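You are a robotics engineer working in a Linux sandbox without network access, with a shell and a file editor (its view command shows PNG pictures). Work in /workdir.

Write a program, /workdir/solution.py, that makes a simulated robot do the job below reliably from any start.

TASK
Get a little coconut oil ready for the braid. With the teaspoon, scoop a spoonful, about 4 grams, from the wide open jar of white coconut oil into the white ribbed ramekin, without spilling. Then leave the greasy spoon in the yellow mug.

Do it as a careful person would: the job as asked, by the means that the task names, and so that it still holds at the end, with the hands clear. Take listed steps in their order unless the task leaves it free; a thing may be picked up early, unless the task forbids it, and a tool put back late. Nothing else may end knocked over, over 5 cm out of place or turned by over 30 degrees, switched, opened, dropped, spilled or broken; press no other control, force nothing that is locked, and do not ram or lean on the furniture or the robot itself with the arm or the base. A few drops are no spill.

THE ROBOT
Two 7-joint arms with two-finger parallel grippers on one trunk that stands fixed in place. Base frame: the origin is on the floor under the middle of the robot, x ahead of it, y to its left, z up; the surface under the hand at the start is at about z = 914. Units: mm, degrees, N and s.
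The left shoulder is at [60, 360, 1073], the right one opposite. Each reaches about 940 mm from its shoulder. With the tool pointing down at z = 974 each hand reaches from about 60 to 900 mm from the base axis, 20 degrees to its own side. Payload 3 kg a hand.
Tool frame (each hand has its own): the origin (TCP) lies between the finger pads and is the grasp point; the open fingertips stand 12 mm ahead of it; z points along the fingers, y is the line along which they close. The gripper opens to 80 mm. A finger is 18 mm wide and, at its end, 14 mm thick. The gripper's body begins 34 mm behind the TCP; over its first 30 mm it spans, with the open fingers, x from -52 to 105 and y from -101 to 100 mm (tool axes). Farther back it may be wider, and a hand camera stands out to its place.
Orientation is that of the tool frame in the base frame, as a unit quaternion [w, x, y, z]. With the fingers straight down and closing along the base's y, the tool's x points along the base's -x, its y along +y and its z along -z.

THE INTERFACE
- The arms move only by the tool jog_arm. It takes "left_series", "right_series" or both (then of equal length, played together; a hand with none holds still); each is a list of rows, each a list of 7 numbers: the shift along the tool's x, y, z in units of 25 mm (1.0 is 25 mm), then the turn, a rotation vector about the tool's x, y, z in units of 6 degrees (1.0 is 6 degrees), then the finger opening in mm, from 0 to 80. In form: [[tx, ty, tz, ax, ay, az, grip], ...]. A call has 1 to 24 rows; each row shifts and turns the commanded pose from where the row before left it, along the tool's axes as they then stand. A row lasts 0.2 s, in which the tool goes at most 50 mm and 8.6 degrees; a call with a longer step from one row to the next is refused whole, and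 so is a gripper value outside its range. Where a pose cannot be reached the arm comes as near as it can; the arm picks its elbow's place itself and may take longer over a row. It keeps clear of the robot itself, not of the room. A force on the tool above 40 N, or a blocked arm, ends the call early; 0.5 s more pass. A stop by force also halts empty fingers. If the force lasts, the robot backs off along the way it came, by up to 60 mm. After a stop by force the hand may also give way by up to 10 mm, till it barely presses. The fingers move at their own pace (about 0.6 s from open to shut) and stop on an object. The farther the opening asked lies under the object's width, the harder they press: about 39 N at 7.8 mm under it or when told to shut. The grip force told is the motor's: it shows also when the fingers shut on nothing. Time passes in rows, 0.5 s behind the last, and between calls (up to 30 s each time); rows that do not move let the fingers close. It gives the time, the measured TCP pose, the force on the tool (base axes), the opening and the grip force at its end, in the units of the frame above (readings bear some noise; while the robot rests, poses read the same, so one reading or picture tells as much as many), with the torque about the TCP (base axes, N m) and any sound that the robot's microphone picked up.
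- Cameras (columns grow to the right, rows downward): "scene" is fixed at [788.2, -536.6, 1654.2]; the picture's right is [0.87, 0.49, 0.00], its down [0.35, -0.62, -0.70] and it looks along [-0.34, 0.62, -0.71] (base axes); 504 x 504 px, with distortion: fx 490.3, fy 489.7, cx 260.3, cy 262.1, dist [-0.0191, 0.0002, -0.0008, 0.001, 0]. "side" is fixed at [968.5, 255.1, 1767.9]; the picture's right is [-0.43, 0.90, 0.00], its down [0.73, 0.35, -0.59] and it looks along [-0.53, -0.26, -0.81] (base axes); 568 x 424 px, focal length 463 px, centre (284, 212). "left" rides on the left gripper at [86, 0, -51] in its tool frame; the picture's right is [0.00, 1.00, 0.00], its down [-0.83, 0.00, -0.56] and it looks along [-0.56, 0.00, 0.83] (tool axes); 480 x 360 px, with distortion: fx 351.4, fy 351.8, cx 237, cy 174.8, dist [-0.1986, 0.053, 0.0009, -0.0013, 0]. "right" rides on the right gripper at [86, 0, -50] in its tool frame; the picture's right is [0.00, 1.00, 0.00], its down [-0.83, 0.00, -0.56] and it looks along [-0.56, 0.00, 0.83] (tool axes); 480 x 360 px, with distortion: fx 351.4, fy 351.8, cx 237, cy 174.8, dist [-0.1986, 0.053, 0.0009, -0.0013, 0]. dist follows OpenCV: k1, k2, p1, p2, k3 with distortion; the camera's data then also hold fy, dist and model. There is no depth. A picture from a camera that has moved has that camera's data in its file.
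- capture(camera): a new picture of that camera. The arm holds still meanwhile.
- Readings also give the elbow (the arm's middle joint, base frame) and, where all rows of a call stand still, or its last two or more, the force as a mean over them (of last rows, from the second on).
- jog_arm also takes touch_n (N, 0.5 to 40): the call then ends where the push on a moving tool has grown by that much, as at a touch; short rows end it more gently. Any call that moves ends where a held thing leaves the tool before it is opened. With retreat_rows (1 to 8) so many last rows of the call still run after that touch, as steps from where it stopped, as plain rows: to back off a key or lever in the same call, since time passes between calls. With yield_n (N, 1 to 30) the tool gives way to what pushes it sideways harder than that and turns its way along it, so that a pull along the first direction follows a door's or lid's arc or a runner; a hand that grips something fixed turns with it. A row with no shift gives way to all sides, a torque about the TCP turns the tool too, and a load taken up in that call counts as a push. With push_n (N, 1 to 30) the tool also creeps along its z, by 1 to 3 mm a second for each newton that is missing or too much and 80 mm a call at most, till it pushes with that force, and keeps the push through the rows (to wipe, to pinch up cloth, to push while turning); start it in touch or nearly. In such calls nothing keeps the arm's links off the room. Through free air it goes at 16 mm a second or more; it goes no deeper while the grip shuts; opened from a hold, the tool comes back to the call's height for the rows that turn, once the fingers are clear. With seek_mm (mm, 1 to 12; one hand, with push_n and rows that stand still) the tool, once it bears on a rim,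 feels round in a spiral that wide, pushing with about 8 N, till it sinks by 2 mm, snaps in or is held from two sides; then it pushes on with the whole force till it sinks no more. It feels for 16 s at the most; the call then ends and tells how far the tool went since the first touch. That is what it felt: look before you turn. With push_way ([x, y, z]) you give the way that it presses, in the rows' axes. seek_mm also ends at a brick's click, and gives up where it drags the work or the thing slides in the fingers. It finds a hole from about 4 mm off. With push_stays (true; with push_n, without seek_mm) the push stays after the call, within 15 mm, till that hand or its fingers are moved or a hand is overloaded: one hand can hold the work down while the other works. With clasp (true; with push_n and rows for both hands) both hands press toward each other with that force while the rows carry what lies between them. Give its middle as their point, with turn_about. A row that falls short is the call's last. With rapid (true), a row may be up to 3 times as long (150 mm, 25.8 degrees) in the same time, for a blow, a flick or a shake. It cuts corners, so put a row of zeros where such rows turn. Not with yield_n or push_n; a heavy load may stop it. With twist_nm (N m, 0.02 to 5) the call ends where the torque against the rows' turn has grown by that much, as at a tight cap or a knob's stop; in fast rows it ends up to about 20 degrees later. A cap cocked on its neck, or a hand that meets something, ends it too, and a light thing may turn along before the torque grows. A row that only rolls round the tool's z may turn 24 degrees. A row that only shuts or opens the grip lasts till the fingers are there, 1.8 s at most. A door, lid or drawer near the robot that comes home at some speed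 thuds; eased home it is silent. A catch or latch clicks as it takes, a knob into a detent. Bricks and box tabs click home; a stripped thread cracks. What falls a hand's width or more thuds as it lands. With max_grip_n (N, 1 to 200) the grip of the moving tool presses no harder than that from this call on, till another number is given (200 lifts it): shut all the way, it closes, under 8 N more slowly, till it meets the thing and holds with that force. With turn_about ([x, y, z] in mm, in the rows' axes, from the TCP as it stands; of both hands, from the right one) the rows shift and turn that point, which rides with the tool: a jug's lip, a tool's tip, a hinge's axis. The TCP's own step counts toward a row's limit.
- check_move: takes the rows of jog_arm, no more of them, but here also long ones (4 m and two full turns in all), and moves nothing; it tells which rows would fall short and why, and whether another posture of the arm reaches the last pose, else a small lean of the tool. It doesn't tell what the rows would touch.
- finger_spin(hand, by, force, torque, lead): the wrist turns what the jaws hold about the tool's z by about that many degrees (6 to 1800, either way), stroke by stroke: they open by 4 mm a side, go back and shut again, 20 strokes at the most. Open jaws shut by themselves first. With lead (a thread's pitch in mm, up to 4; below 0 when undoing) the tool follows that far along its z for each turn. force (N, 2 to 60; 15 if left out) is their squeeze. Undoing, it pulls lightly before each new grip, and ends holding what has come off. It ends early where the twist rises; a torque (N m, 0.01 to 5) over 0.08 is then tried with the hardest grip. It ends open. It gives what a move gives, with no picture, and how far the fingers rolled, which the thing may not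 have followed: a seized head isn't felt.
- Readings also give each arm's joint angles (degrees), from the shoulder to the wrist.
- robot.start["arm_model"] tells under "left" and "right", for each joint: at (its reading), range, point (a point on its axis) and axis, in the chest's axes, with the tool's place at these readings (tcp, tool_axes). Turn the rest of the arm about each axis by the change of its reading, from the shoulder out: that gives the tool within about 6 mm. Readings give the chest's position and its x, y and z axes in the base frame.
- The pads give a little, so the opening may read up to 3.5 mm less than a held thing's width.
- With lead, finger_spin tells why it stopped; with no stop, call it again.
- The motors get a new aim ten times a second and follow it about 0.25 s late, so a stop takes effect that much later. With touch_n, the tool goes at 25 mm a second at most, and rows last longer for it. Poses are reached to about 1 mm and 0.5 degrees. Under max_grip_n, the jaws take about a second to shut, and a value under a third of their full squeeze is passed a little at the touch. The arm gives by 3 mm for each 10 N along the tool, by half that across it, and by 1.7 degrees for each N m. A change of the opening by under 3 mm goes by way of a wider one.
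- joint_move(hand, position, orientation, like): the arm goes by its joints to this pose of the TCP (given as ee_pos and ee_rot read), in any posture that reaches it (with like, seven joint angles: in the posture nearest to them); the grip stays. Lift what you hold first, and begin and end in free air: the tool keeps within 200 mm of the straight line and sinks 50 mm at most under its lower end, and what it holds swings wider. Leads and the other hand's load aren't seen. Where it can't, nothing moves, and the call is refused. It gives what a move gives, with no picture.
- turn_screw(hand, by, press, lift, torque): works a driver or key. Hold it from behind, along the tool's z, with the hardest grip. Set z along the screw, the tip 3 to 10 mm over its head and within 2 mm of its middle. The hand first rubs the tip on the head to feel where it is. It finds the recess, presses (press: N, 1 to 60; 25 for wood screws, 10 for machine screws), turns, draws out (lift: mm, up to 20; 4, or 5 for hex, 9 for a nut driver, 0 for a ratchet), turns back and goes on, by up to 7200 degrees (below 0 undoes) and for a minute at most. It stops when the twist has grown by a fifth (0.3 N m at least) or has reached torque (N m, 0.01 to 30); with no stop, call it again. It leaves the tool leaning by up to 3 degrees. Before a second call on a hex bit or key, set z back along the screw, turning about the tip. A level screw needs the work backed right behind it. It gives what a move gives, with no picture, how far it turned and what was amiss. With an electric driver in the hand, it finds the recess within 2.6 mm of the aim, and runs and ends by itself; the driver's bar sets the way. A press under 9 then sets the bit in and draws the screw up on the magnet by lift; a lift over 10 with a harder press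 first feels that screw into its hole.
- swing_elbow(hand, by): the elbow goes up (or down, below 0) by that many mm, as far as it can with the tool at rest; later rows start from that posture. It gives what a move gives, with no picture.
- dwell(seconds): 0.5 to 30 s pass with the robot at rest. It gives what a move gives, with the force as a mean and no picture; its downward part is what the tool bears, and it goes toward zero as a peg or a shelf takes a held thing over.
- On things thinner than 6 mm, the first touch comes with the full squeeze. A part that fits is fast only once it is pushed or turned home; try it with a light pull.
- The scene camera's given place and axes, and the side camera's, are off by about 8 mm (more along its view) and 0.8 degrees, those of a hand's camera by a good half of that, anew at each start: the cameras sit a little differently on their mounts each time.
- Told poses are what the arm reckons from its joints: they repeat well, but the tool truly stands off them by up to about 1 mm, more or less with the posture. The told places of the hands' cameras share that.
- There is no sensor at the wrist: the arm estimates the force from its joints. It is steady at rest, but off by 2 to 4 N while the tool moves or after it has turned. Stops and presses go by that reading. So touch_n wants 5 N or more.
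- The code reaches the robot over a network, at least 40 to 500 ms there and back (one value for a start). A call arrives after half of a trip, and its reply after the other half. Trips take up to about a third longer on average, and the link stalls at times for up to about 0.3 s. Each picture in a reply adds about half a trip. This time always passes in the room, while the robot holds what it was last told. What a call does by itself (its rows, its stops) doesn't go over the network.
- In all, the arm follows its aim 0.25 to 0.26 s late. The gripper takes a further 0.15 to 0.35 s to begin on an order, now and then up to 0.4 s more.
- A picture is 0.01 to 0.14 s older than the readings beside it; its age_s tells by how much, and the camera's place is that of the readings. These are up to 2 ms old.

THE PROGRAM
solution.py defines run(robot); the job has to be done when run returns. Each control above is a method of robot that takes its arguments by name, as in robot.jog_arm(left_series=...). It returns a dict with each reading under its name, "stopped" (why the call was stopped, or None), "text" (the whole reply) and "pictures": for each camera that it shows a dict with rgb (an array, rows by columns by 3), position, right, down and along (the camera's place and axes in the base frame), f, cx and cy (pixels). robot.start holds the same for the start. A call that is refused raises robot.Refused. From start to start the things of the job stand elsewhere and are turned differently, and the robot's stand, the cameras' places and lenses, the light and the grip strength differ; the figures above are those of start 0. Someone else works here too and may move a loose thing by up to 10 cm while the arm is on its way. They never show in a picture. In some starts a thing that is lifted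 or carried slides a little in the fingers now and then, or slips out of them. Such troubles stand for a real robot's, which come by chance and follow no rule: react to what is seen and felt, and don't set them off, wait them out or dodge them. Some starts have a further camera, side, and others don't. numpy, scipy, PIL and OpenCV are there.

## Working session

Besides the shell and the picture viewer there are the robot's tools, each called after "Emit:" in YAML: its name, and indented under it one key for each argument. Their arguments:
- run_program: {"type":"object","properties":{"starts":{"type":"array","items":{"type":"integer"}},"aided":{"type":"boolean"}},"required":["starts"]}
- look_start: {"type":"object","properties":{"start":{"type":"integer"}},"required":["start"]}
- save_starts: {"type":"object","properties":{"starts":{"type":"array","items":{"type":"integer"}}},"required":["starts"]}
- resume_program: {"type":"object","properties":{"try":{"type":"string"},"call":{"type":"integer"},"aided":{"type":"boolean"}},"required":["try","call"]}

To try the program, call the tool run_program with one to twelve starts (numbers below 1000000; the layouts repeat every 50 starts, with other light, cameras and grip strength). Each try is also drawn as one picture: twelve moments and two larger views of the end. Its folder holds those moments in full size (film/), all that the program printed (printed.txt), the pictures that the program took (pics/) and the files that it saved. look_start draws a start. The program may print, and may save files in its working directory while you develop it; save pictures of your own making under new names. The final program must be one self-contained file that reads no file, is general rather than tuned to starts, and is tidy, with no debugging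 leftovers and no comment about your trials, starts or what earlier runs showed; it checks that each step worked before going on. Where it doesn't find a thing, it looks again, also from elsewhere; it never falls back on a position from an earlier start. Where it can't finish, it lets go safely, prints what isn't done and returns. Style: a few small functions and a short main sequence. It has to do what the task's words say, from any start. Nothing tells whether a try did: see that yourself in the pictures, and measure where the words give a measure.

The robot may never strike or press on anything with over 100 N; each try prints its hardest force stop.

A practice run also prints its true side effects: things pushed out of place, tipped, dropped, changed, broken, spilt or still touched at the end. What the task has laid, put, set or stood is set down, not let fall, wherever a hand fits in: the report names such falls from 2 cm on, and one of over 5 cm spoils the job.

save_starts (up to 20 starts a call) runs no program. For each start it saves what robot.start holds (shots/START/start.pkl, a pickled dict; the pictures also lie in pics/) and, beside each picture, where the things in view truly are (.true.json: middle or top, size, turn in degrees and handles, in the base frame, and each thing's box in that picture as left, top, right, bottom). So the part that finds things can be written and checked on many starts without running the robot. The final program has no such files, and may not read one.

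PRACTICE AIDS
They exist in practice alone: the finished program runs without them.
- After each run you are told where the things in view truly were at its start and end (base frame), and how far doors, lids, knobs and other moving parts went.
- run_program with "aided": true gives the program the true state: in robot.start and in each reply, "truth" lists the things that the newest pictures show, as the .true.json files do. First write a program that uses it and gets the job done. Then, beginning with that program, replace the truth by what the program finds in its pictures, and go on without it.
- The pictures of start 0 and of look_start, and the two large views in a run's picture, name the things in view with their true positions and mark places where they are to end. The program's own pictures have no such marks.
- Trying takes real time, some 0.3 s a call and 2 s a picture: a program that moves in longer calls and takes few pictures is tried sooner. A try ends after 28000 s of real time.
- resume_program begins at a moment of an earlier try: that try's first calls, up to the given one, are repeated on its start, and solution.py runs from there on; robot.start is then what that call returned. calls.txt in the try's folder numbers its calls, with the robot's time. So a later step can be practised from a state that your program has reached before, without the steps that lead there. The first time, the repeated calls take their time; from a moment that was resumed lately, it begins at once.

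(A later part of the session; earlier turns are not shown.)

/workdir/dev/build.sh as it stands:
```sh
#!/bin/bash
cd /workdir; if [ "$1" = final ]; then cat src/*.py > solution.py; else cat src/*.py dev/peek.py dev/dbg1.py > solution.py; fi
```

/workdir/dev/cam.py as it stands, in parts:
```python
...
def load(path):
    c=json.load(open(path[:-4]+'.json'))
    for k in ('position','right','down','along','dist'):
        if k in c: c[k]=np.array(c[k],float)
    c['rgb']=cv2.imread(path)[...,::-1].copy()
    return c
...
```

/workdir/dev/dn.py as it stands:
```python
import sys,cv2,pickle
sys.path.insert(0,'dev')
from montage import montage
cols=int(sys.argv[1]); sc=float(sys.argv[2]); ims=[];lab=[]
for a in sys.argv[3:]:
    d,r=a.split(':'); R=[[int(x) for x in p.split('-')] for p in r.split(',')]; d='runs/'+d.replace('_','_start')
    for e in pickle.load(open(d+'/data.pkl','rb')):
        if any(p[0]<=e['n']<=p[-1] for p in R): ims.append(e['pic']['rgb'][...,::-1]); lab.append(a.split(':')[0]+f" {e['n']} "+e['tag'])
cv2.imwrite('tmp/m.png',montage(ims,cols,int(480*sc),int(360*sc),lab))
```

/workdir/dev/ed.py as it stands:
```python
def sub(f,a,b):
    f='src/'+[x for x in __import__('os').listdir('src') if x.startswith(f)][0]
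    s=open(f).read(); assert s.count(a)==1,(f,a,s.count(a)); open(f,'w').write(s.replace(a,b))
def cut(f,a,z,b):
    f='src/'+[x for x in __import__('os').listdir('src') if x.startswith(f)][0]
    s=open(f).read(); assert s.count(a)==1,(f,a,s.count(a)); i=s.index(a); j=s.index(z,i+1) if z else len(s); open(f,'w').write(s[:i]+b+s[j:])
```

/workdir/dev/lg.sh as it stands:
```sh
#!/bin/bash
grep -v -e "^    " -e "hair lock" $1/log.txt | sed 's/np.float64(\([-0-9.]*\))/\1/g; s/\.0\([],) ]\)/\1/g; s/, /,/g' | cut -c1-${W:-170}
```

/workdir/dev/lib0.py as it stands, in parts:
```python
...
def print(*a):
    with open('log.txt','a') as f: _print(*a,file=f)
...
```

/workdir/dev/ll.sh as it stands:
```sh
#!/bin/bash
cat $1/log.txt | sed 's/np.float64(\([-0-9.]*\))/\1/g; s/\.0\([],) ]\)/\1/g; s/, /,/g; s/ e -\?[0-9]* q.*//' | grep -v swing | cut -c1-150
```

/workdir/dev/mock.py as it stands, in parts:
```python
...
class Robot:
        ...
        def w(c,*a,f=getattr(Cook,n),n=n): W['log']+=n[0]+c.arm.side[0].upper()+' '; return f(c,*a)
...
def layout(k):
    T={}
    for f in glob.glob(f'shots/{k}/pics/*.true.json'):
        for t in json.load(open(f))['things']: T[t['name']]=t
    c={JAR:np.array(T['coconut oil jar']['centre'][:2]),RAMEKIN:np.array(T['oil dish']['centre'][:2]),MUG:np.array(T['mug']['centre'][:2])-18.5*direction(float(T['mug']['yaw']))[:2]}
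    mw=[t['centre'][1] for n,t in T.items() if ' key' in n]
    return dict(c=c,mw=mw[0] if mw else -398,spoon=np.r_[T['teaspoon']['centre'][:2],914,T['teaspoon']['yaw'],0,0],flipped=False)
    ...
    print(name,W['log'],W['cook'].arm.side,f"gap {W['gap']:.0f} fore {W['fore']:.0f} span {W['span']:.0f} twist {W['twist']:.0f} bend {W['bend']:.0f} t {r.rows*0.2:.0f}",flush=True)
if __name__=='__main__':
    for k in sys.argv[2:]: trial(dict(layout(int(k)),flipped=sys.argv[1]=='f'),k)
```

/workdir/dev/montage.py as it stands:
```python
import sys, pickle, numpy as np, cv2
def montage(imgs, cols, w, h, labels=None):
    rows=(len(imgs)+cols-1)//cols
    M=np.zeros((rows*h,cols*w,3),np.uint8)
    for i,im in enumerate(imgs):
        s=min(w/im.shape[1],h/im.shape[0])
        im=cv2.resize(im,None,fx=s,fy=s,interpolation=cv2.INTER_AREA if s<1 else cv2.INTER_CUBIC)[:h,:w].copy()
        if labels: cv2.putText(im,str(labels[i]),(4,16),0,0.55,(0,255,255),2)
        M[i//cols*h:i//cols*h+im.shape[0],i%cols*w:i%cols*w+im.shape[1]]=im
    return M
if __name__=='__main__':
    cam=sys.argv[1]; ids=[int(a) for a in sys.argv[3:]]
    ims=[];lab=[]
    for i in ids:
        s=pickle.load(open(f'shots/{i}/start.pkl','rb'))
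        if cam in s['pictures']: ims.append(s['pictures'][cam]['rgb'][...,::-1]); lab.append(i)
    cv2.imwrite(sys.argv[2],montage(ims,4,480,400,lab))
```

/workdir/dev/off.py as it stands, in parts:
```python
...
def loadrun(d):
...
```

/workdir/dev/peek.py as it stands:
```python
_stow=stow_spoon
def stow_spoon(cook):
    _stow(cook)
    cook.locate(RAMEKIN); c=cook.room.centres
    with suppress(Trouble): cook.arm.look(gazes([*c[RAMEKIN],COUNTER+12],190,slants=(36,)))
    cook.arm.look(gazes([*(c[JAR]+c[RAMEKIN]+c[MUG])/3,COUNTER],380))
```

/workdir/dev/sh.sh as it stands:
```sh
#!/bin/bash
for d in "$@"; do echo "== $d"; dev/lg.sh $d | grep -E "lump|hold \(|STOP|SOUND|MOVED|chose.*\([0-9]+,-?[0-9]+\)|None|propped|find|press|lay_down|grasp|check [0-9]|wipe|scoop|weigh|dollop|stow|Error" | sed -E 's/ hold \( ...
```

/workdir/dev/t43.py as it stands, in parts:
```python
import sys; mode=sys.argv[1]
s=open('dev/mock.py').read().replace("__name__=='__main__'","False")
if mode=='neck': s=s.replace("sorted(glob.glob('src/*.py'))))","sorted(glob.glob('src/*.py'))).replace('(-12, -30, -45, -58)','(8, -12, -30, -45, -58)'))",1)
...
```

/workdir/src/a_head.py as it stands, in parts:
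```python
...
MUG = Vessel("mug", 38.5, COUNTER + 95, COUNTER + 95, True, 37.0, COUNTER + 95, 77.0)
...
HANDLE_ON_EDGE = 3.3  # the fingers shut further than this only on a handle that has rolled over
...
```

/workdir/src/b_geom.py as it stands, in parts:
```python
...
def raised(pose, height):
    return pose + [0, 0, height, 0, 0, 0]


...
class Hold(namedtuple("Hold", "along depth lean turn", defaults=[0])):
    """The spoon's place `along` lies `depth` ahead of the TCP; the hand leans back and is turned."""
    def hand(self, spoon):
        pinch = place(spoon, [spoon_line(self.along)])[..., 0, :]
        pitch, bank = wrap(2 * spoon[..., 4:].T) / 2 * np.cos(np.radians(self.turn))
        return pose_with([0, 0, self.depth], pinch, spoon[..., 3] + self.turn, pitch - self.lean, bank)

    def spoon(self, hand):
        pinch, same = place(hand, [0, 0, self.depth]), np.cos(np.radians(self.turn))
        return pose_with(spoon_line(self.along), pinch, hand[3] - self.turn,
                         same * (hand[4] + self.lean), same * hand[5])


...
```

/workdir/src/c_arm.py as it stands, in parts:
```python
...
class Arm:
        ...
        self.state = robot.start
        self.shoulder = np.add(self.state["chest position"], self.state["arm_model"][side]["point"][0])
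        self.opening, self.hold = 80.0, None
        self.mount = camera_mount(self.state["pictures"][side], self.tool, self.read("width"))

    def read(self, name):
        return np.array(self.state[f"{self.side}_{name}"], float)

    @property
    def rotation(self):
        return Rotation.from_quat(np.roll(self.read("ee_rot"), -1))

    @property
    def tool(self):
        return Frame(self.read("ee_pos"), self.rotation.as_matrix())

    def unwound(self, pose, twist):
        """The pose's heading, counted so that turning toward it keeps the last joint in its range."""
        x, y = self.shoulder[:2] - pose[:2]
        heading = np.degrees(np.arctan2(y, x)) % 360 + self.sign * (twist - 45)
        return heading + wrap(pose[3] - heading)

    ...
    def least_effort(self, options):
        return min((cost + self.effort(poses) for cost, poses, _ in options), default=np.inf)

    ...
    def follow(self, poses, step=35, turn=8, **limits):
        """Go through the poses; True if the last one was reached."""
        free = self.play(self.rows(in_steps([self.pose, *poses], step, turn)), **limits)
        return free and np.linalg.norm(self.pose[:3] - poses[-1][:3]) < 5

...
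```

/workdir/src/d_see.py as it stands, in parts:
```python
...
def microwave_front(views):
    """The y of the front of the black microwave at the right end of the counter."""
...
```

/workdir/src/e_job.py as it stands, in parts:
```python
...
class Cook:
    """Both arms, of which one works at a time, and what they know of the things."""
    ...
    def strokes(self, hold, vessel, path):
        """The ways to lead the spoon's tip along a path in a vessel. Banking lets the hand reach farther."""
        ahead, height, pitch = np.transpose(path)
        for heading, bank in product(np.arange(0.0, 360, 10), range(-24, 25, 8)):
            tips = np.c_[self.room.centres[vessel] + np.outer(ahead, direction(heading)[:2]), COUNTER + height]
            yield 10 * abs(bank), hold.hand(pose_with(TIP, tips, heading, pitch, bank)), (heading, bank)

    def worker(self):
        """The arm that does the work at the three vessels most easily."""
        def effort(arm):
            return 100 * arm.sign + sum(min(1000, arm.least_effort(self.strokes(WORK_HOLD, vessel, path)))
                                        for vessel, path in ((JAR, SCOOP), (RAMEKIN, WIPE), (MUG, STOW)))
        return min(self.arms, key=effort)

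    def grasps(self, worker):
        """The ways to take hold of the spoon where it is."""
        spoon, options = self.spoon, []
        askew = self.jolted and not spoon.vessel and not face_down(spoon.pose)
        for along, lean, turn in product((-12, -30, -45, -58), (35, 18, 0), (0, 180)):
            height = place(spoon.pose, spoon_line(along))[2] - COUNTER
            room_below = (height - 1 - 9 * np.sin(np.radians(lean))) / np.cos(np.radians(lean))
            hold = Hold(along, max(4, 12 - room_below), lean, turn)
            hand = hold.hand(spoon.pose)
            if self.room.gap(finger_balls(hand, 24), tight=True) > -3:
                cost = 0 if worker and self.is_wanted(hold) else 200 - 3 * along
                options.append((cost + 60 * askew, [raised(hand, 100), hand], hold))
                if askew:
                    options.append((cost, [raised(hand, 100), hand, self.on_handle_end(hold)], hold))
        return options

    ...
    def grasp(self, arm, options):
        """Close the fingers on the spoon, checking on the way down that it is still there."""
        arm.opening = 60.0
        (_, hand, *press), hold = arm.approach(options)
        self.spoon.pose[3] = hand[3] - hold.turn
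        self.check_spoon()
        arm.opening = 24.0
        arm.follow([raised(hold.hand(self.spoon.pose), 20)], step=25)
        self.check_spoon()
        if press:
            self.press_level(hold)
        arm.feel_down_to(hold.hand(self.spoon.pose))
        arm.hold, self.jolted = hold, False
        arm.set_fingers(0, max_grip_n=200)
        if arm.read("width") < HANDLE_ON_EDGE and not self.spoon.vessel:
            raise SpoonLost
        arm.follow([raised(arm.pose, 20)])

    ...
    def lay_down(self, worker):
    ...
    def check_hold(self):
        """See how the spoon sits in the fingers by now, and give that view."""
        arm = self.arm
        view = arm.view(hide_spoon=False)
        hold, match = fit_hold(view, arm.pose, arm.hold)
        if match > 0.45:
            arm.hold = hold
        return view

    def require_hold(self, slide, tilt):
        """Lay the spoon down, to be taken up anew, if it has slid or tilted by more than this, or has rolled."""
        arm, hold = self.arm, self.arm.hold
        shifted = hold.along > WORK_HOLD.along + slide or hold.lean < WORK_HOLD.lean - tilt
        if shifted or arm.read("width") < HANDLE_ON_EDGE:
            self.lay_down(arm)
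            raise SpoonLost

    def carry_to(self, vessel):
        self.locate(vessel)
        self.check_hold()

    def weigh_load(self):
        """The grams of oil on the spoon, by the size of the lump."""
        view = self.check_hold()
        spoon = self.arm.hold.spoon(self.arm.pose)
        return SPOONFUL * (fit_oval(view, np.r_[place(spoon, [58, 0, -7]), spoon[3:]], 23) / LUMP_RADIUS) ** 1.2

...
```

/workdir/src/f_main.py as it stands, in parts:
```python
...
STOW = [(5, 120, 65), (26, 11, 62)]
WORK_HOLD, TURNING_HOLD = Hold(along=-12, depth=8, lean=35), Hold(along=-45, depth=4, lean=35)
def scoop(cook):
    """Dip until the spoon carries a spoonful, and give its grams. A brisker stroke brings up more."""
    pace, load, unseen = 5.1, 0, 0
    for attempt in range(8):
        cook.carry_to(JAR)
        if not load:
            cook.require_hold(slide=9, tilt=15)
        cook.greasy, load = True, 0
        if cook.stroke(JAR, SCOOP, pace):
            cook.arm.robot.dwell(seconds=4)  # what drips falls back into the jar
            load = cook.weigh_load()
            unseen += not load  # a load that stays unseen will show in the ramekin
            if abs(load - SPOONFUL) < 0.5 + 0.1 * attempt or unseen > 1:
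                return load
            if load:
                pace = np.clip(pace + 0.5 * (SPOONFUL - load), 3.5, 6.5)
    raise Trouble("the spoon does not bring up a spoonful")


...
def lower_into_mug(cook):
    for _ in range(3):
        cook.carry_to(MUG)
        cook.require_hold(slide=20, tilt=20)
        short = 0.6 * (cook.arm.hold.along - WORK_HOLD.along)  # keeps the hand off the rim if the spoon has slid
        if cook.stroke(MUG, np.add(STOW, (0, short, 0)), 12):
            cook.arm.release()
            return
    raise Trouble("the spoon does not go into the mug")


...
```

```bash
cd /workdir; dev/sh.sh runs/048*; dev/ll.sh runs/048_start20 | sed -n '/> wipe/,$p' | head -70; cat > dev/t59.py <<'E'
exec(open('dev/replay.py').read())
for d in sorted(glob.glob('runs/*')):
    if d[5:8] in('030','034','037','038','048'):
        D=loadrun(d); vs=[e['view'] for e in D if e['tag']=='survey'][:6]; mw=[t['centre'][1] for n,t in D[-1]['truth'].items() if ' key' in n]
        print(d,microwave_front(vs),mw[:1])
E
python dev/t59.py 2>/dev/null
```

```text
== runs/048_start20
S0.72 |grasp left@21 |lay_down right@29 |grasp right@35 |scoop@45 STOP 47 stopped in row 3 (right hand): the held thing left t |find_spoon@49 S0.84 S0.82 |grasp right@57 |scoop@67 h-12/37 (160,0)e3 h-11/37 L11.56(0.65) |wipe@77 h-13/36 L11.94(0.62) (120,0)e68 h-14/29 L6.87(0.42) h-16/29 L0(0.27) (120,0)e67 h-15/28 L6.44(0.44) h-18/29 L0(0.28) (120,0)e68 h-2/31 L7.05(0.5) |sees_dollop@110 L14.45(0.63) |stow_spoon@117 h-7/59 |lay_down right@121  chose right None effort False  chose right None effort False h-6/58 |lay_down right@130  chose right None effort False  chose right None effort False |lay_down right@133  chose right None effort False  chose right None effort False 
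== runs/048_start21
S0.69 |grasp right@20 |scoop@28 h-13/36 (150,0)e12 h-13/37 L12.43(0.63) |wipe@38 h-13/36 L11.03(0.68) (140,0)e21 h-9/33 L0(0.09) |stow_spoon@49 h-8/31 (120,0)e109 P0.54 
== runs/048_start24
S0.67 |grasp right@20 |scoop@31 STOP 34 stopped in row 1 (right hand): the held thing left t |find_spoon@38 S0.75 S0.79 |grasp right@44 |scoop@55 STOP 58 stopped in row 9 (right hand): the held thing left t |find_spoon@60 S0.87 S0.84 |grasp right@66 |lay_down right@74 |grasp right@79 |scoop@88 h-12/38 (140,0)e0 h-12/39 L11.74(0.67) |wipe@98 h-12/38 L11.25(0.65) (140,0)e22 h-12/33 L0(0.15) |stow_spoon@109 h-12/32 (140,0)e110 P0.64 
== runs/048_start26
S0.81 |grasp right@20 |lay_down right@28 STOP 30 stopped in row 8 (right hand): the held thing left t |find_spoon@32 S0.91 S0.93 |grasp left@39 |press_level (-12,7.86,35,180)@44 STOP 47 stopped in row 3 (left hand): the force on the tool  |lay_down right@52 |grasp right@58 |scoop@66 h-13/33 (330,0)e0 h-10/37 L11.77(0.61) |wipe@76 h-9/36 L13.21(0.53) (340,0)e86 h-10/30 L0(0.32) |stow_spoon@90 h-4/36 (120,0)e123 P0.51 
== runs/048_start29
S0.86 |grasp left@21 |lay_down right@29 STOP 31 stopped in row 1 (left hand): the held thing left th |find_spoon@33 S0.93 S0.87 |grasp left@39 |press_level (-12,4,0,0)@44 STOP 47 stopped in row 3 (left hand): the force on the tool  |lay_down right@52 |grasp right@58 |scoop@68 |find_spoon@72 S0.88 S0.88 |grasp right@78 |press_level (-12,7.86,35,0)@83 STOP 86 stopped in row 3 (right hand): the force on the tool |scoop@91 h-13/36 (150,0)e0 h-13/42 L11.87(0.66) |wipe@101 h-13/40 L10.36(0.65) (120,0)e85 h-13/36 L0(0.13) |stow_spoon@112 h-9/38 (120,0)e119 P0.55 
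> wipe call 77
> locate ramekin call 77
    79 r 135.3 19 [698,6,1034] [120,-29] w 5.5 F [-1,0,0]
 vessel ramekin [681,37.7] match 1.03 err [0,0.7]
> check_hold call 80
 hold (-13.05,7.86,36.62) match 0.57 mid [689.8,20.1,1023.6] [119.9,7.5,-0.3] true [690,17,1024] yaw 122 tilt 19
 lump 11.94 ([-2.2,-1.6,14,10.1],0.62)
 chose right (120,0) effort 68.55
    83 r 138.3 4 [709,-11,1016] [120,-16] w 5.5 F [-1,2,0]
    84 r 143.3 22 [699,7,994] [120,3] w 5.5 F [-2,1,0]
    85 r 148.1 21 [701,4,999] [120,27] w 2 F [-2,2,-2]
    86 r 152.8 21 [694,14,1032] [120,33] w 2 F [-1,2,-1]
    87 r 157.6 21 [709,-11,1016] [120,-17] w 2 F [0,-1,-1]
> check_hold call 87
 hold (-14.89,7.86,29.49) match 0.37 mid [700.8,2.7,1003.1] [120.1,12.7,0.3] true [701,-3,1004] yaw 130 tilt 95
 lump 6.87 ([-10,-2,7.6,6.2],0.42)
> locate ramekin call 88
    90 r 160 4 [699,7,1034] [120,-29] w 2 F [-2,0,0]
 vessel ramekin [680.5,38.2] match 1.04 err [-0.5,1.2]
> check_hold call 91
 hold (-16.99,7.86,29.24) match 0.42 mid [688.8,24.9,1025.6] [119.8,0.1,-0.1] true [690,17,1026] yaw 130 tilt 93
 lump 0 ([4.7,-3.4,8.6,6.1],0.27)
 chose right (120,0) effort 67.86
    94 r 163.2 4 [709,-11,1015] [120,-16] w 2 F [-1,2,0]
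    95 r 168.1 22 [699,8,992] [120,3] w 2 F [-1,1,1]
    96 r 172.9 21 [700,6,998] [120,27] w 2 F [-1,2,1]
    97 r 177.6 21 [694,16,1030] [120,33] w 2 F [-2,4,-1]
    98 r 182.4 21 [709,-10,1013] [120,-17] w 2 F [-1,0,0]
> check_hold call 98
 hold (-15.6,7.86,28.81) match 0.39 mid [700.1,5.1,1001] [119.8,11.8,-0.1] true [700,-1,1002] yaw 130 tilt 95
 lump 6.44 ([-12.7,-2,7.6,5.5],0.44)
> locate ramekin call 99
    101 r 184.8 4 [699,7,1034] [120,-29] w 2 F [-1,-2,1]
 vessel ramekin [681,38] match 1.04 err [0,1]
> check_hold call 102
 hold (-18.41,7.86,29.75) match 0.4 mid [687.5,26.4,1026.1] [120,1.2,0.1] true [689,17,1026] yaw 130 tilt 93
 lump 0 ([3.1,-3.3,6.7,6.4],0.28)
 chose right (120,0) effort 68.48
    105 r 187.7 4 [710,-11,1012] [120,-17] w 2 F [0,0,-1]
    106 r 192.7 22 [699,7,990] [120,3] w 2 F [-1,3,0]
    107 r 197.4 21 [700,5,996] [120,28] w 2 F [-1,3,2]
    108 r 202.2 21 [694,15,1028] [120,33] w 2 F [0,1,-1]
    109 r 206.9 21 [709,-10,1012] [120,-17] w 2 F [-3,0,0]
> check_hold call 109
 hold (-2.44,7.86,31.12) match 0.34 mid [707.1,-7.4,1000] [120,14.5,0.2] true [701,-2,1002] yaw 130 tilt 95
 lump 7.05 ([-13.3,-2,8.4,5.9],0.5)
> sees_dollop call 110
> locate ramekin call 110
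    112 r 209.4 4 [700,5,1034] [120,-29] w 2 F [-3,-1,-2]
 vessel ramekin [680.8,37.7] match 1.04 err [-0.2,0.7]
    115 r 213.5 15 [606,-24,1034] [-169,-29] w 2 F [1,-1,2]
    116 r 217.1 15 [614,54,1035] [-75,-29] w 2 F [3,-3,4]
 lump 14.45 ([-2.3,17.2,14.3,14.6],0.63)
> stow_spoon call 117
> locate mug call 117
    119 r 223 18 [693,-210,1082] [-75,-29] w 2 F [2,-4,2]
 vessel mug [708,-249] match 0.82 err [-0,-2.5]
> check_hold call 120
 hold (-7.69,7.86,59) match 0.45 mid [695.5,-218.3,1068.7] [285.3,30.1,0.2] true [699,-221,1075] yaw -65 tilt 93
> lay_down right call 121
 chose right None effort False
    123 r 228.8 16 [636,-146,1101] [-127,-19] w 2 F [3,-3,3]
    124 r 232.5 16 [540,-121,1081] [-180,-10] w 2 F [0,0,1]
 chose right None effort False
    125 r 233.4 1 [540,-120,1080] [180,-10] w 2 F [-1,1,1]
> let_go call 125
> locate mug call 125
    127 r 237 14 [640,-154,1100] [-135,-19] w 2 F [1,-2,2]
    128 r 240.3 14 [707,-213,1083] [-90,-29] w 2 F [3,-2,3]
 vessel mug [707.7,-249.3] match 0.85 err [-0.3,-2.8]
runs/030_start16 -400.0 [-398.0]
runs/030_start17 -400.0 [-398.0]
runs/030_start18 -400.0 [-398.0]
runs/030_start65 -448.0 [-448.0]
runs/034_start100 -404.0 [-398.0]
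runs/034_start101 -404.0 [-398.0]
runs/034_start102 -348.0 [-348.0]
runs/034_start103 -400.0 [-398.0]
runs/034_start11 -352.0 [-348.0]
runs/034_start19 -448.0 [-448.0]
runs/037_start102 -348.0 [-348.0]
runs/037_start11 -352.0 [-348.0]
runs/037_start150 -400.0 [-398.0]
runs/037_start55 -400.0 [-398.0]
runs/038_start154 -356.0 [-348.0]
runs/038_start156 -444.0 [-448.0]
runs/038_start157 -356.0 [-348.0]
runs/038_start158 -440.0 [-448.0]
runs/038_start159 -400.0 [-398.0]
runs/038_start160 -396.0 [-398.0]
runs/038_start162 -400.0 [-398.0]
runs/038_start166 -400.0 [-398.0]
runs/048_start20 -352.0 [-348.0]
runs/048_start21 -448.0 [-448.0]
runs/048_start24 -448.0 [-448.0]
runs/048_start26 -396.0 [-398.0]
runs/048_start29 -400.0 [-398.0]
```

```bash
cd /workdir && cat > dev/t60.py <<'E'
import pickle,glob,re,numpy as np
from scipy.spatial.transform import Rotation
for d in sorted(glob.glob('runs/*')):
    if int(d[5:8])<19: continue
    try: D=pickle.load(open(d+'/data.pkl','rb'))
    except Exception: continue
    out=[]; lying=None; pressed=False
    for e in D:
        t=e['truth'].get('teaspoon')
        if not t: continue
        if e['tag'] in('grasp','press_level'): pressed=e['tag']=='press_level'; before=lying; lying=t.get('tilt')
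        if e['tag']=='check_hold' and e['hold']:
            if lying is not None:
                p=Rotation.from_matrix(Rotation.from_quat(np.roll(e['rot'],-1)).as_matrix()*[1,-1,-1]).as_euler('ZXY',degrees=True)[2]+35
                out.append(f"[{str(before)+'>' if pressed else ''}{lying} w{float(e['width'])} t{t['tilt']}/{p:.0f}]"); lying=None
            elif e['width']<3.3 and 'ROLL' not in out: out.append('ROLL')
    if out: print(d[5:].replace('start',''),*out,end=' | ')
E
python dev/t60.py; echo; dev/ll.sh runs/048_start20 | sed -n '/> find_spoon/,/> scoop/p'
```

```text
020_1 [0 w6.0 t6/6] | 020_4 [0 w6.1 t7/6] | 021_10 [5 w6.2 t8/6] | 022_12 [0 w6.2 t8/6] | 022_5 [0>0 w6.1 t6/6] | 022_7 [5 w6.0 t9/6] | 022_8 [0 w6.2 t6/6] | 023_2 [13>0 w6.2 t10/6] | 023_4 [5 w5.9 t8/6] | 023_9 [0 w6.2 t6/6] | 024_59 [0 w5.6 t11/6] | 025_11 [0 w6.2 t6/6] | 025_12 [0 w6.2 t10/6] | 025_13 [0 w6.3 t6/6] | 029_13 [5 w6.3 t8/6] | 029_14 [0 w6.0 t6/6] | 029_15 [0 w6.2 t6/6] | 030_16 [0 w5.9 t6/6] | 030_17 [0 w6.1 t6/6] | 030_18 [0 w6.0 t6/6] | 030_65 [0 w5.9 t10/6] | 031_115 [18 w5.8 t20/6] | 031_15 [5 w6.2 t7/6] | 034_100 [0 w6.2 t6/6] | 034_101 [5 w6.0 t8/6] | 034_102 [0 w5.9 t8/6] | 034_103 [0 w6.3 t6/6] | 034_11 [0 w5.9 t6/6] [0>5 w5.9 t8/6] | 034_19 [18 w5.7 t18/6] | 035_118 [0 w5.9 t6/6] | 035_68 [0 w5.9 t6/6] | 037_102 [0 w5.9 t6/6] | 037_11 [0 w5.9 t21/21] | 037_150 [0 w6.1 t6/6] | 037_55 [0 w6.2 t6/6] | 038_154 [0 w6.1 t6/6] | 038_156 [5 w6.3 t7/6] | 038_157 [5 w6.0 t8/6] | 038_158 [0 w6.2 t6/6] | 038_159 [0>0 w6.3 t6/6] | 038_160 [0 w6.0 t6/6] | 038_162 [0 w6.4 t6/6] | 039_166 [5>0 w6.1 t0/0] | 042_160 [176>176 w6.4 t170/6] | 043_160 [176>176 w6.4 t171/6] [18>0 w5.9 t6/6] | 048_20 [18 w5.5 t19/6] ROLL | 048_21 [0 w6.0 t8/6] | 048_24 [3 w6.2 t11/6] | 048_26 [5 w6.2 t8/6]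 | 048_29 [18>0 w6.1 t8/6] | 
> find_spoon call 49
    50 r 86.4 21 [331,-400,1299] [-180,0] w 80 F [3,1,0]
    52 l 89.3 11 [555,132,1186] [180,-24] w 80 F [0,0,1]
 spoon (0.84,[543.4,158.2,914,146.5,0,0],None) mid [543.4,158.2,921] true [544,159,921] yaw 148 tilt 18
    55 l 92.1 5 [563,159,1051] [-180,-24] w 80 F [0,-1,1]
 spoon (0.82,[544.5,158.3,914,146.5,0,0],None) mid [544.5,158.3,921] true [544,159,921] yaw 148 tilt 18
 refit 0.64 [543.7,159.9,929,143.8,-4,180] true [544,159,921] yaw 148 tilt 18
> serve_oil call 56
    57 l 98.1 13 [330,401,1299] [180,0] w 80 F [-1,-1,2]
> grasp right [48] call 57
 chose right (-12,7.86,35,0) effort 7.24
    59 r 103.1 21 [559,148,1030] [146,-35] w 60.1 F [1,-1,-1]
 refit 0.87 [544,159.3,914,145.6,0,0] true [544,159,921] yaw 148 tilt 18
    61 r 104.6 4 [558,149,950] [145,-35] w 24.2 F [1,1,-1]
 refit 0.65 [543.2,160,914,146.5,0,0] true [544,159,921] yaw 148 tilt 18
    63 r 106.5 6 [557,151,930] [147,-35] w 24.2 F [1,-1,1]
    65 r 108.7 1 [557,151,930] [147,-35] w 5.5 F [1,-1,1]
    67 r 110.3 1 [556,151,949] [147,-35] w 5.5 F [0,-2,-1]
> scoop call 67
```

```bash
cd /workdir && python dev/dn.py 4 1 048_20:70-120
```

```text
(no output)
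```

View /workdir/tmp/m.png

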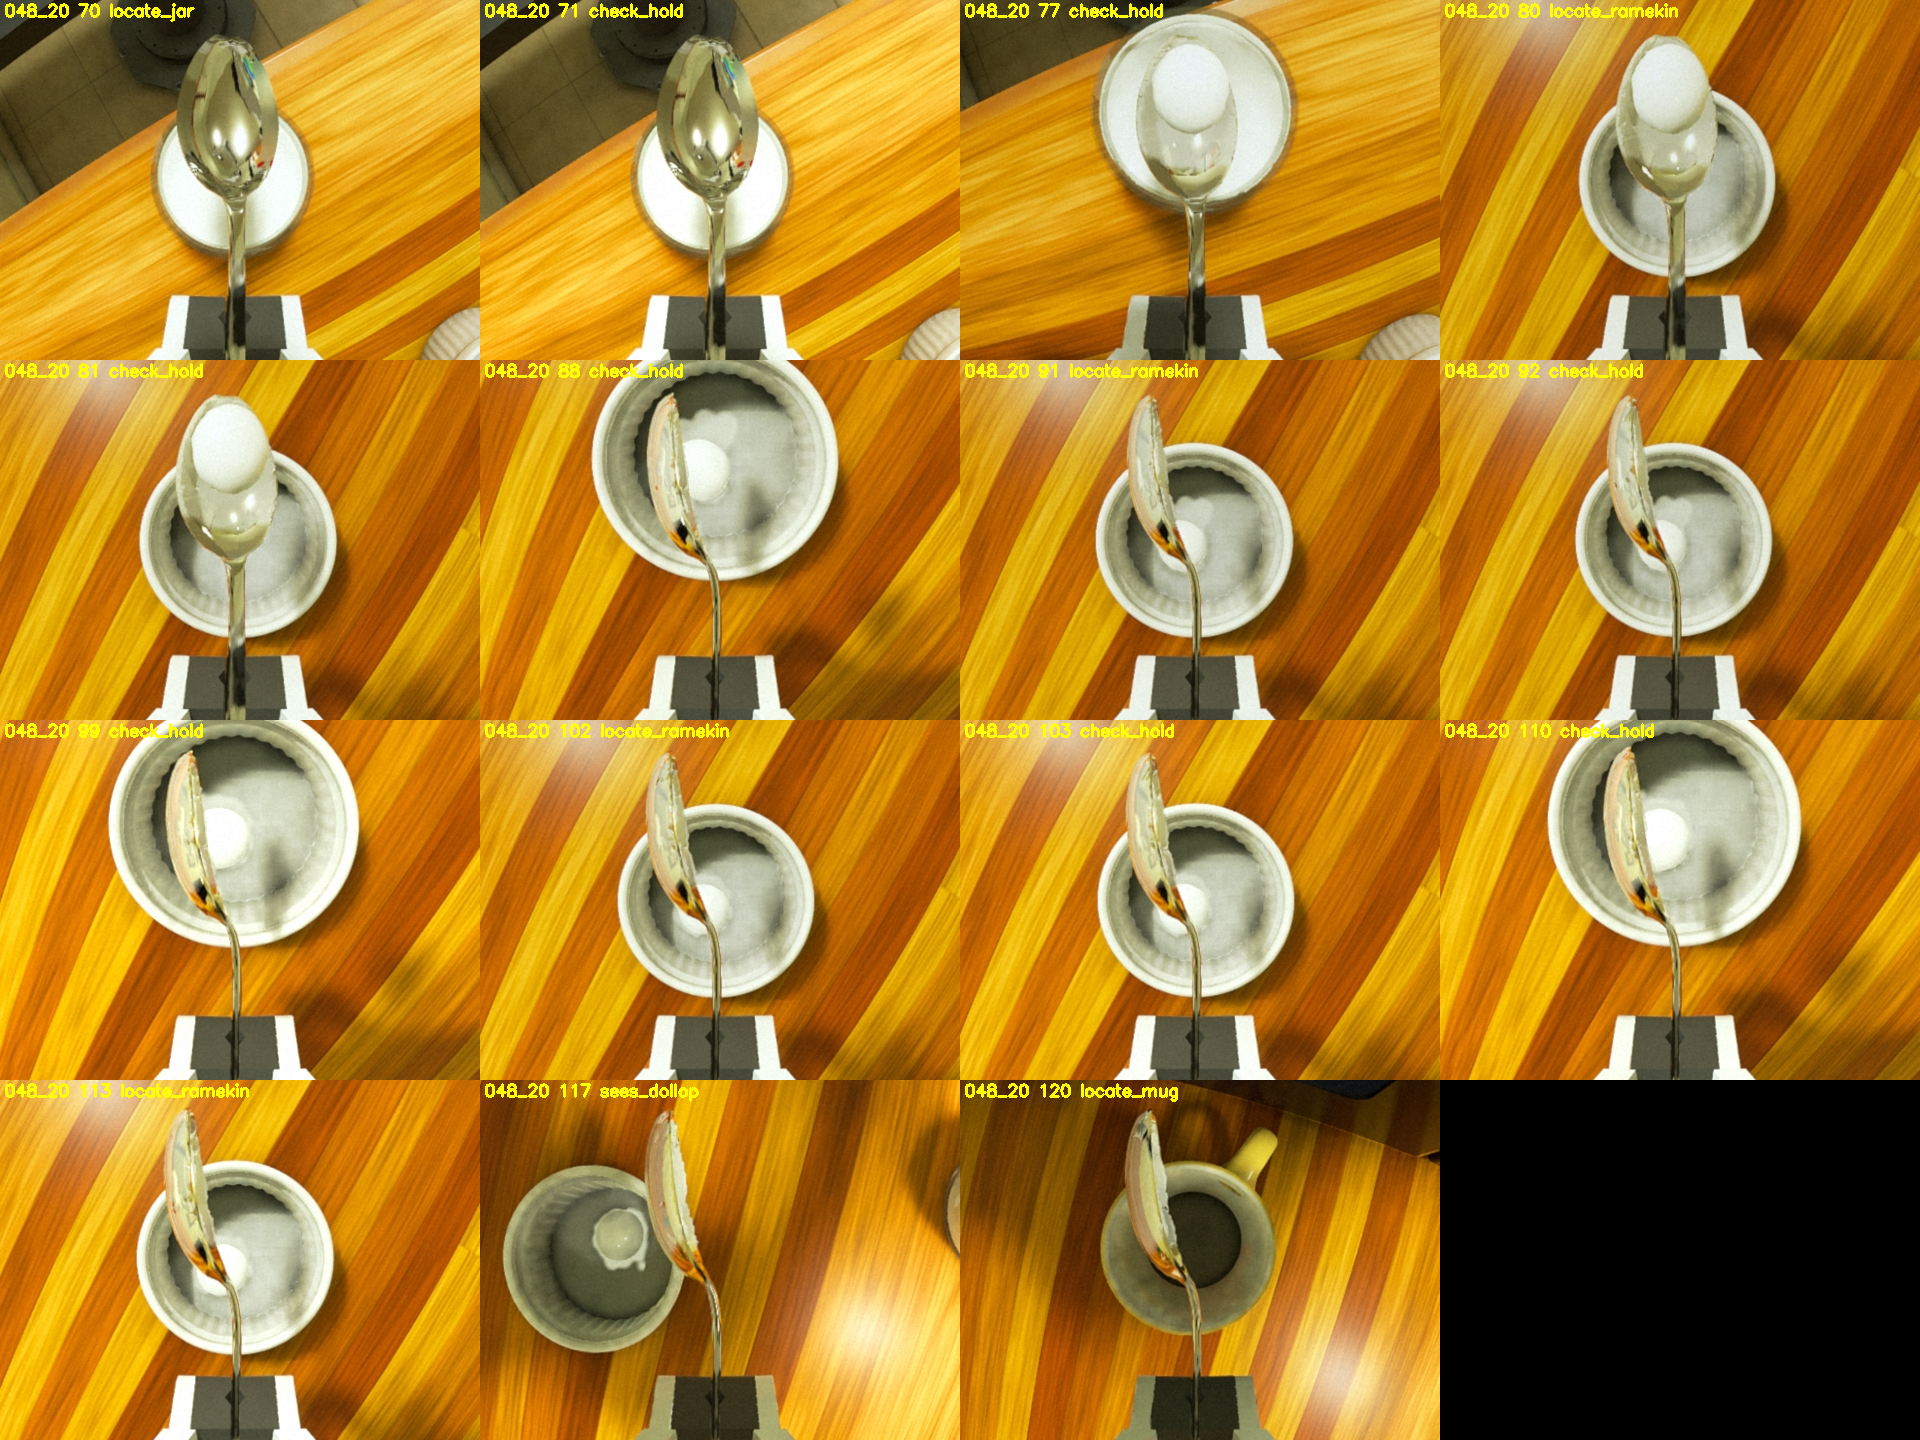

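```bash
cd /workdir && python - <<'E'
exec(open('dev/ed.py').read())
sub('c','''    def unwound(self, pose, twist):''','''    @property
    def spoon_on_edge(self):
        return self.read("width") < HANDLE_ON_EDGE

    def unwound(self, pose, twist):''')
sub('e','options.append((cost + 60 * askew,','options.append((cost + 400 * askew,')
sub('e','''        arm.hold, self.jolted = hold, False
''','''        arm.hold = hold
''')
sub('e','''if arm.read("width") < HANDLE_ON_EDGE and not self.spoon.vessel:''','''if arm.spoon_on_edge and not self.spoon.vessel:''')
sub('e','''        arm.opening = 24.0
        arm.follow([raised(end, 28), raised(hold.hand(self.spoon.pose), 20)])
''','''        arm.opening, self.jolted = 24.0, False
        arm.follow([raised(end, 28), raised(hold.hand(self.spoon.pose), 20)])
''')
sub('e','''        if match > 0.45:
            arm.hold = hold''','''        if match > 0.45 and not arm.spoon_on_edge:
            arm.hold = hold''')
cut('e','    def require_hold(','    def carry_to(','''    def require_hold(self, slide, tilt, level):
        """Lay the spoon down, to be taken up anew, if it has slid or tilted too far or is not level as asked."""
        arm, hold = self.arm, self.arm.hold
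        shifted = hold.along - WORK_HOLD.along > slide or abs(hold.lean - WORK_HOLD.lean) > tilt
        if shifted or level and arm.spoon_on_edge:
            arm.hold = hold._replace(lean=min(hold.lean, WORK_HOLD.lean))  # the counter pushes a drooping bowl up
            self.lay_down(arm)
            raise SpoonLost

''')
sub('e','''        """The grams of oil on the spoon, by the size of the lump."""
''','''        """The grams of oil on the spoon, by the size of the lump."""
        if self.arm.spoon_on_edge:
            return 0
''')
sub('f','require_hold(slide=9, tilt=15)','require_hold(slide=9, tilt=15, level=True)')
sub('f','require_hold(slide=20, tilt=20)','require_hold(slide=20, tilt=20, level=False)')
E
cat > dev/t58.py <<'E'
exec(open('dev/mock.py').read().replace("__name__=='__main__'","False"))
for k in (0,7,17,23):
    L=layout(k); W=dict(L); c=Cook(Robot()); c.room.centres=dict(L['c']); c.room.microwave=L['mw']+6; w=c.worker()
    for a in (-14,-6,8):
        print(k,a,*[f"{l}:{w.least_effort(c.strokes(Hold(a,8,l),MUG,np.add(STOW,(0,0.6*(a+12),0)))):.0f}" for l in(46,50,55)],flush=True)
E
python dev/t58.py 2>/dev/null; for r in 24 26 29; do dev/ll.sh runs/048_start$r | grep -E "^> (grasp|lay|press|find|scoop)|STOP|^ spoon|chose .*,.*,.*,"| cut -c1-130; echo; done
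```

```text
0 -14 46:43 50:65 55:103
0 -6 46:24 50:54 55:93
0 8 46:7 50:37 55:76
7 -14 46:267 50:297 55:293
7 -6 46:234 50:275 55:310
7 8 46:184 50:221 55:280
17 -14 46:169 50:190 55:233
17 -6 46:145 50:179 55:225
17 8 46:119 50:151 55:200
23 -14 46:346 50:401 55:385
23 -6 46:299 50:361 55:405
23 8 46:243 50:293 55:371
 spoon (0.67,[499.6,-1.2,914,122.2,0,0],None) mid [499.6,-1.2,921] true [501,-3,921] yaw 123 tilt 0
> grasp right [24] call 20
 chose right (-12,7.86,35,0) effort 90.7
> scoop call 31
STOP 34 stopped in row 1 (right hand): the held thing left the tool; the commanded pose is now the measured one
> find_spoon call 38
 spoon (0.75,[505.3,-8,914,122.5,0,0],None) mid [505.3,-8,921] true [505,-8,921] yaw 123 tilt 0
 spoon (0.79,[505.3,-7.9,914,122,0,0],None) mid [505.3,-7.9,921] true [505,-8,921] yaw 123 tilt 0
> grasp right [48] call 44
 chose right (-12,7.86,35,0) effort 108.98
> scoop call 55
STOP 58 stopped in row 9 (right hand): the held thing left the tool; the commanded pose is now the measured one
> find_spoon call 60
 spoon (0.87,[518.1,-30.7,914,121.8,0,0],None) mid [518.1,-30.7,921] true [519,-33,921] yaw 121 tilt 13
 spoon (0.84,[518.7,-32.1,914,121.7,0,0],None) mid [518.7,-32.1,921] true [519,-33,921] yaw 121 tilt 13
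> grasp right [46] call 66
 chose right (-12,7.86,35,180) effort 0.0
> lay_down right call 74
 chose right [540,80,914,150,0,0] effort 0.0
> grasp right [24] call 79
 chose right (-12,7.86,35,0) effort 0.0
> scoop call 88

 spoon (0.81,[477.2,227,914,270.8,0,0],None) mid [477.2,227,921] true [477,224,921] yaw -90 tilt 0
> grasp right [24] call 20
 chose right (-12,4,0,0) effort 0.0
> lay_down right call 28
 chose right [540,120,914,300,0,0] effort 0.0
STOP 30 stopped in row 8 (right hand): the held thing left the tool; the commanded pose is now the measured one
> find_spoon call 32
 spoon (0.91,[492.3,199.4,914,277.2,0,0],None) mid [492.3,199.4,921] true [492,197,921] yaw -81 tilt 18
 spoon (0.93,[490.9,197.2,914,277.3,0,0],None) mid [490.9,197.2,921] true [492,197,921] yaw -81 tilt 18
> grasp left [48] call 39
 chose left (-12,7.86,35,180) effort 0.0
> press_level (-12,7.86,35,180) call 44
STOP 47 stopped in row 3 (left hand): the force on the tool changed by as much as was asked; the commanded pose now li
> lay_down right call 52
 chose left [540,200,914,330,0,0] effort 0.0
> grasp right [24] call 58
 chose right (-12,7.86,35,0) effort 0.0
> scoop call 66

 spoon (0.86,[712.5,327.4,914,211,0,0],None) mid [712.5,327.4,921] true [715,327,921] yaw -150 tilt 0
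> grasp left [24] call 21
 chose left (-12,5.93,18,0) effort 0.0
> lay_down right call 29
 chose left [540,120,914,150,0,0] effort 0.0
STOP 31 stopped in row 1 (left hand): the held thing left the tool; the commanded pose is now the measured one
> find_spoon call 33
 spoon (0.93,[718.6,329.3,914,211.5,0,0],None) mid [718.6,329.3,921] true [719,329,921] yaw -149 tilt 5
 spoon (0.87,[718.9,328.9,914,211.3,0,0],None) mid [718.9,328.9,921] true [719,329,921] yaw -149 tilt 5
> grasp left [48] call 39
 chose left (-12,4,0,0) effort 0.0
> press_level (-12,4,0,0) call 44
STOP 47 stopped in row 3 (left hand): the force on the tool changed by as much as was asked; the commanded pose now li
> lay_down right call 52
 chose left [540,120,914,150,0,0] effort 2.48
> grasp right [24] call 58
 chose right (-12,7.86,35,0) effort 0.23
> scoop call 68
> find_spoon call 72
 spoon (0.88,[639.4,-73.6,914,135.3,0,0],None) mid [639.4,-73.6,921] true [639,-73,921] yaw 136 tilt 18
 spoon (0.88,[639.2,-73.2,914,135.5,0,0],None) mid [639.2,-73.2,921] true [639,-73,921] yaw 136 tilt 18
> grasp right [42] call 78
 chose right (-12,7.86,35,0) effort 138.36
> press_level (-12,7.86,35,0) call 83
STOP 86 stopped in row 3 (right hand): the force on the tool changed by as much as was asked; the commanded pose now l
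> scoop call 91
```

```bash
cd /workdir && python dev/mock.py n 20 23 2>/dev/null; dev/build.sh
```

```text
The spoon carries about 3.7 g of oil.
Done: a spoonful of oil in the ramekin.
Done: the spoon in the mug.
20 gL lL gR  right gap 9 fore 31 span 691 twist 124 bend 52 t 126
The spoon carries about 3.7 g of oil.
Done: a spoonful of oil in the ramekin.
Done: the spoon in the mug.
23 gL lL gR  right gap 9 fore 23 span 693 twist 139 bend 59 t 129
```

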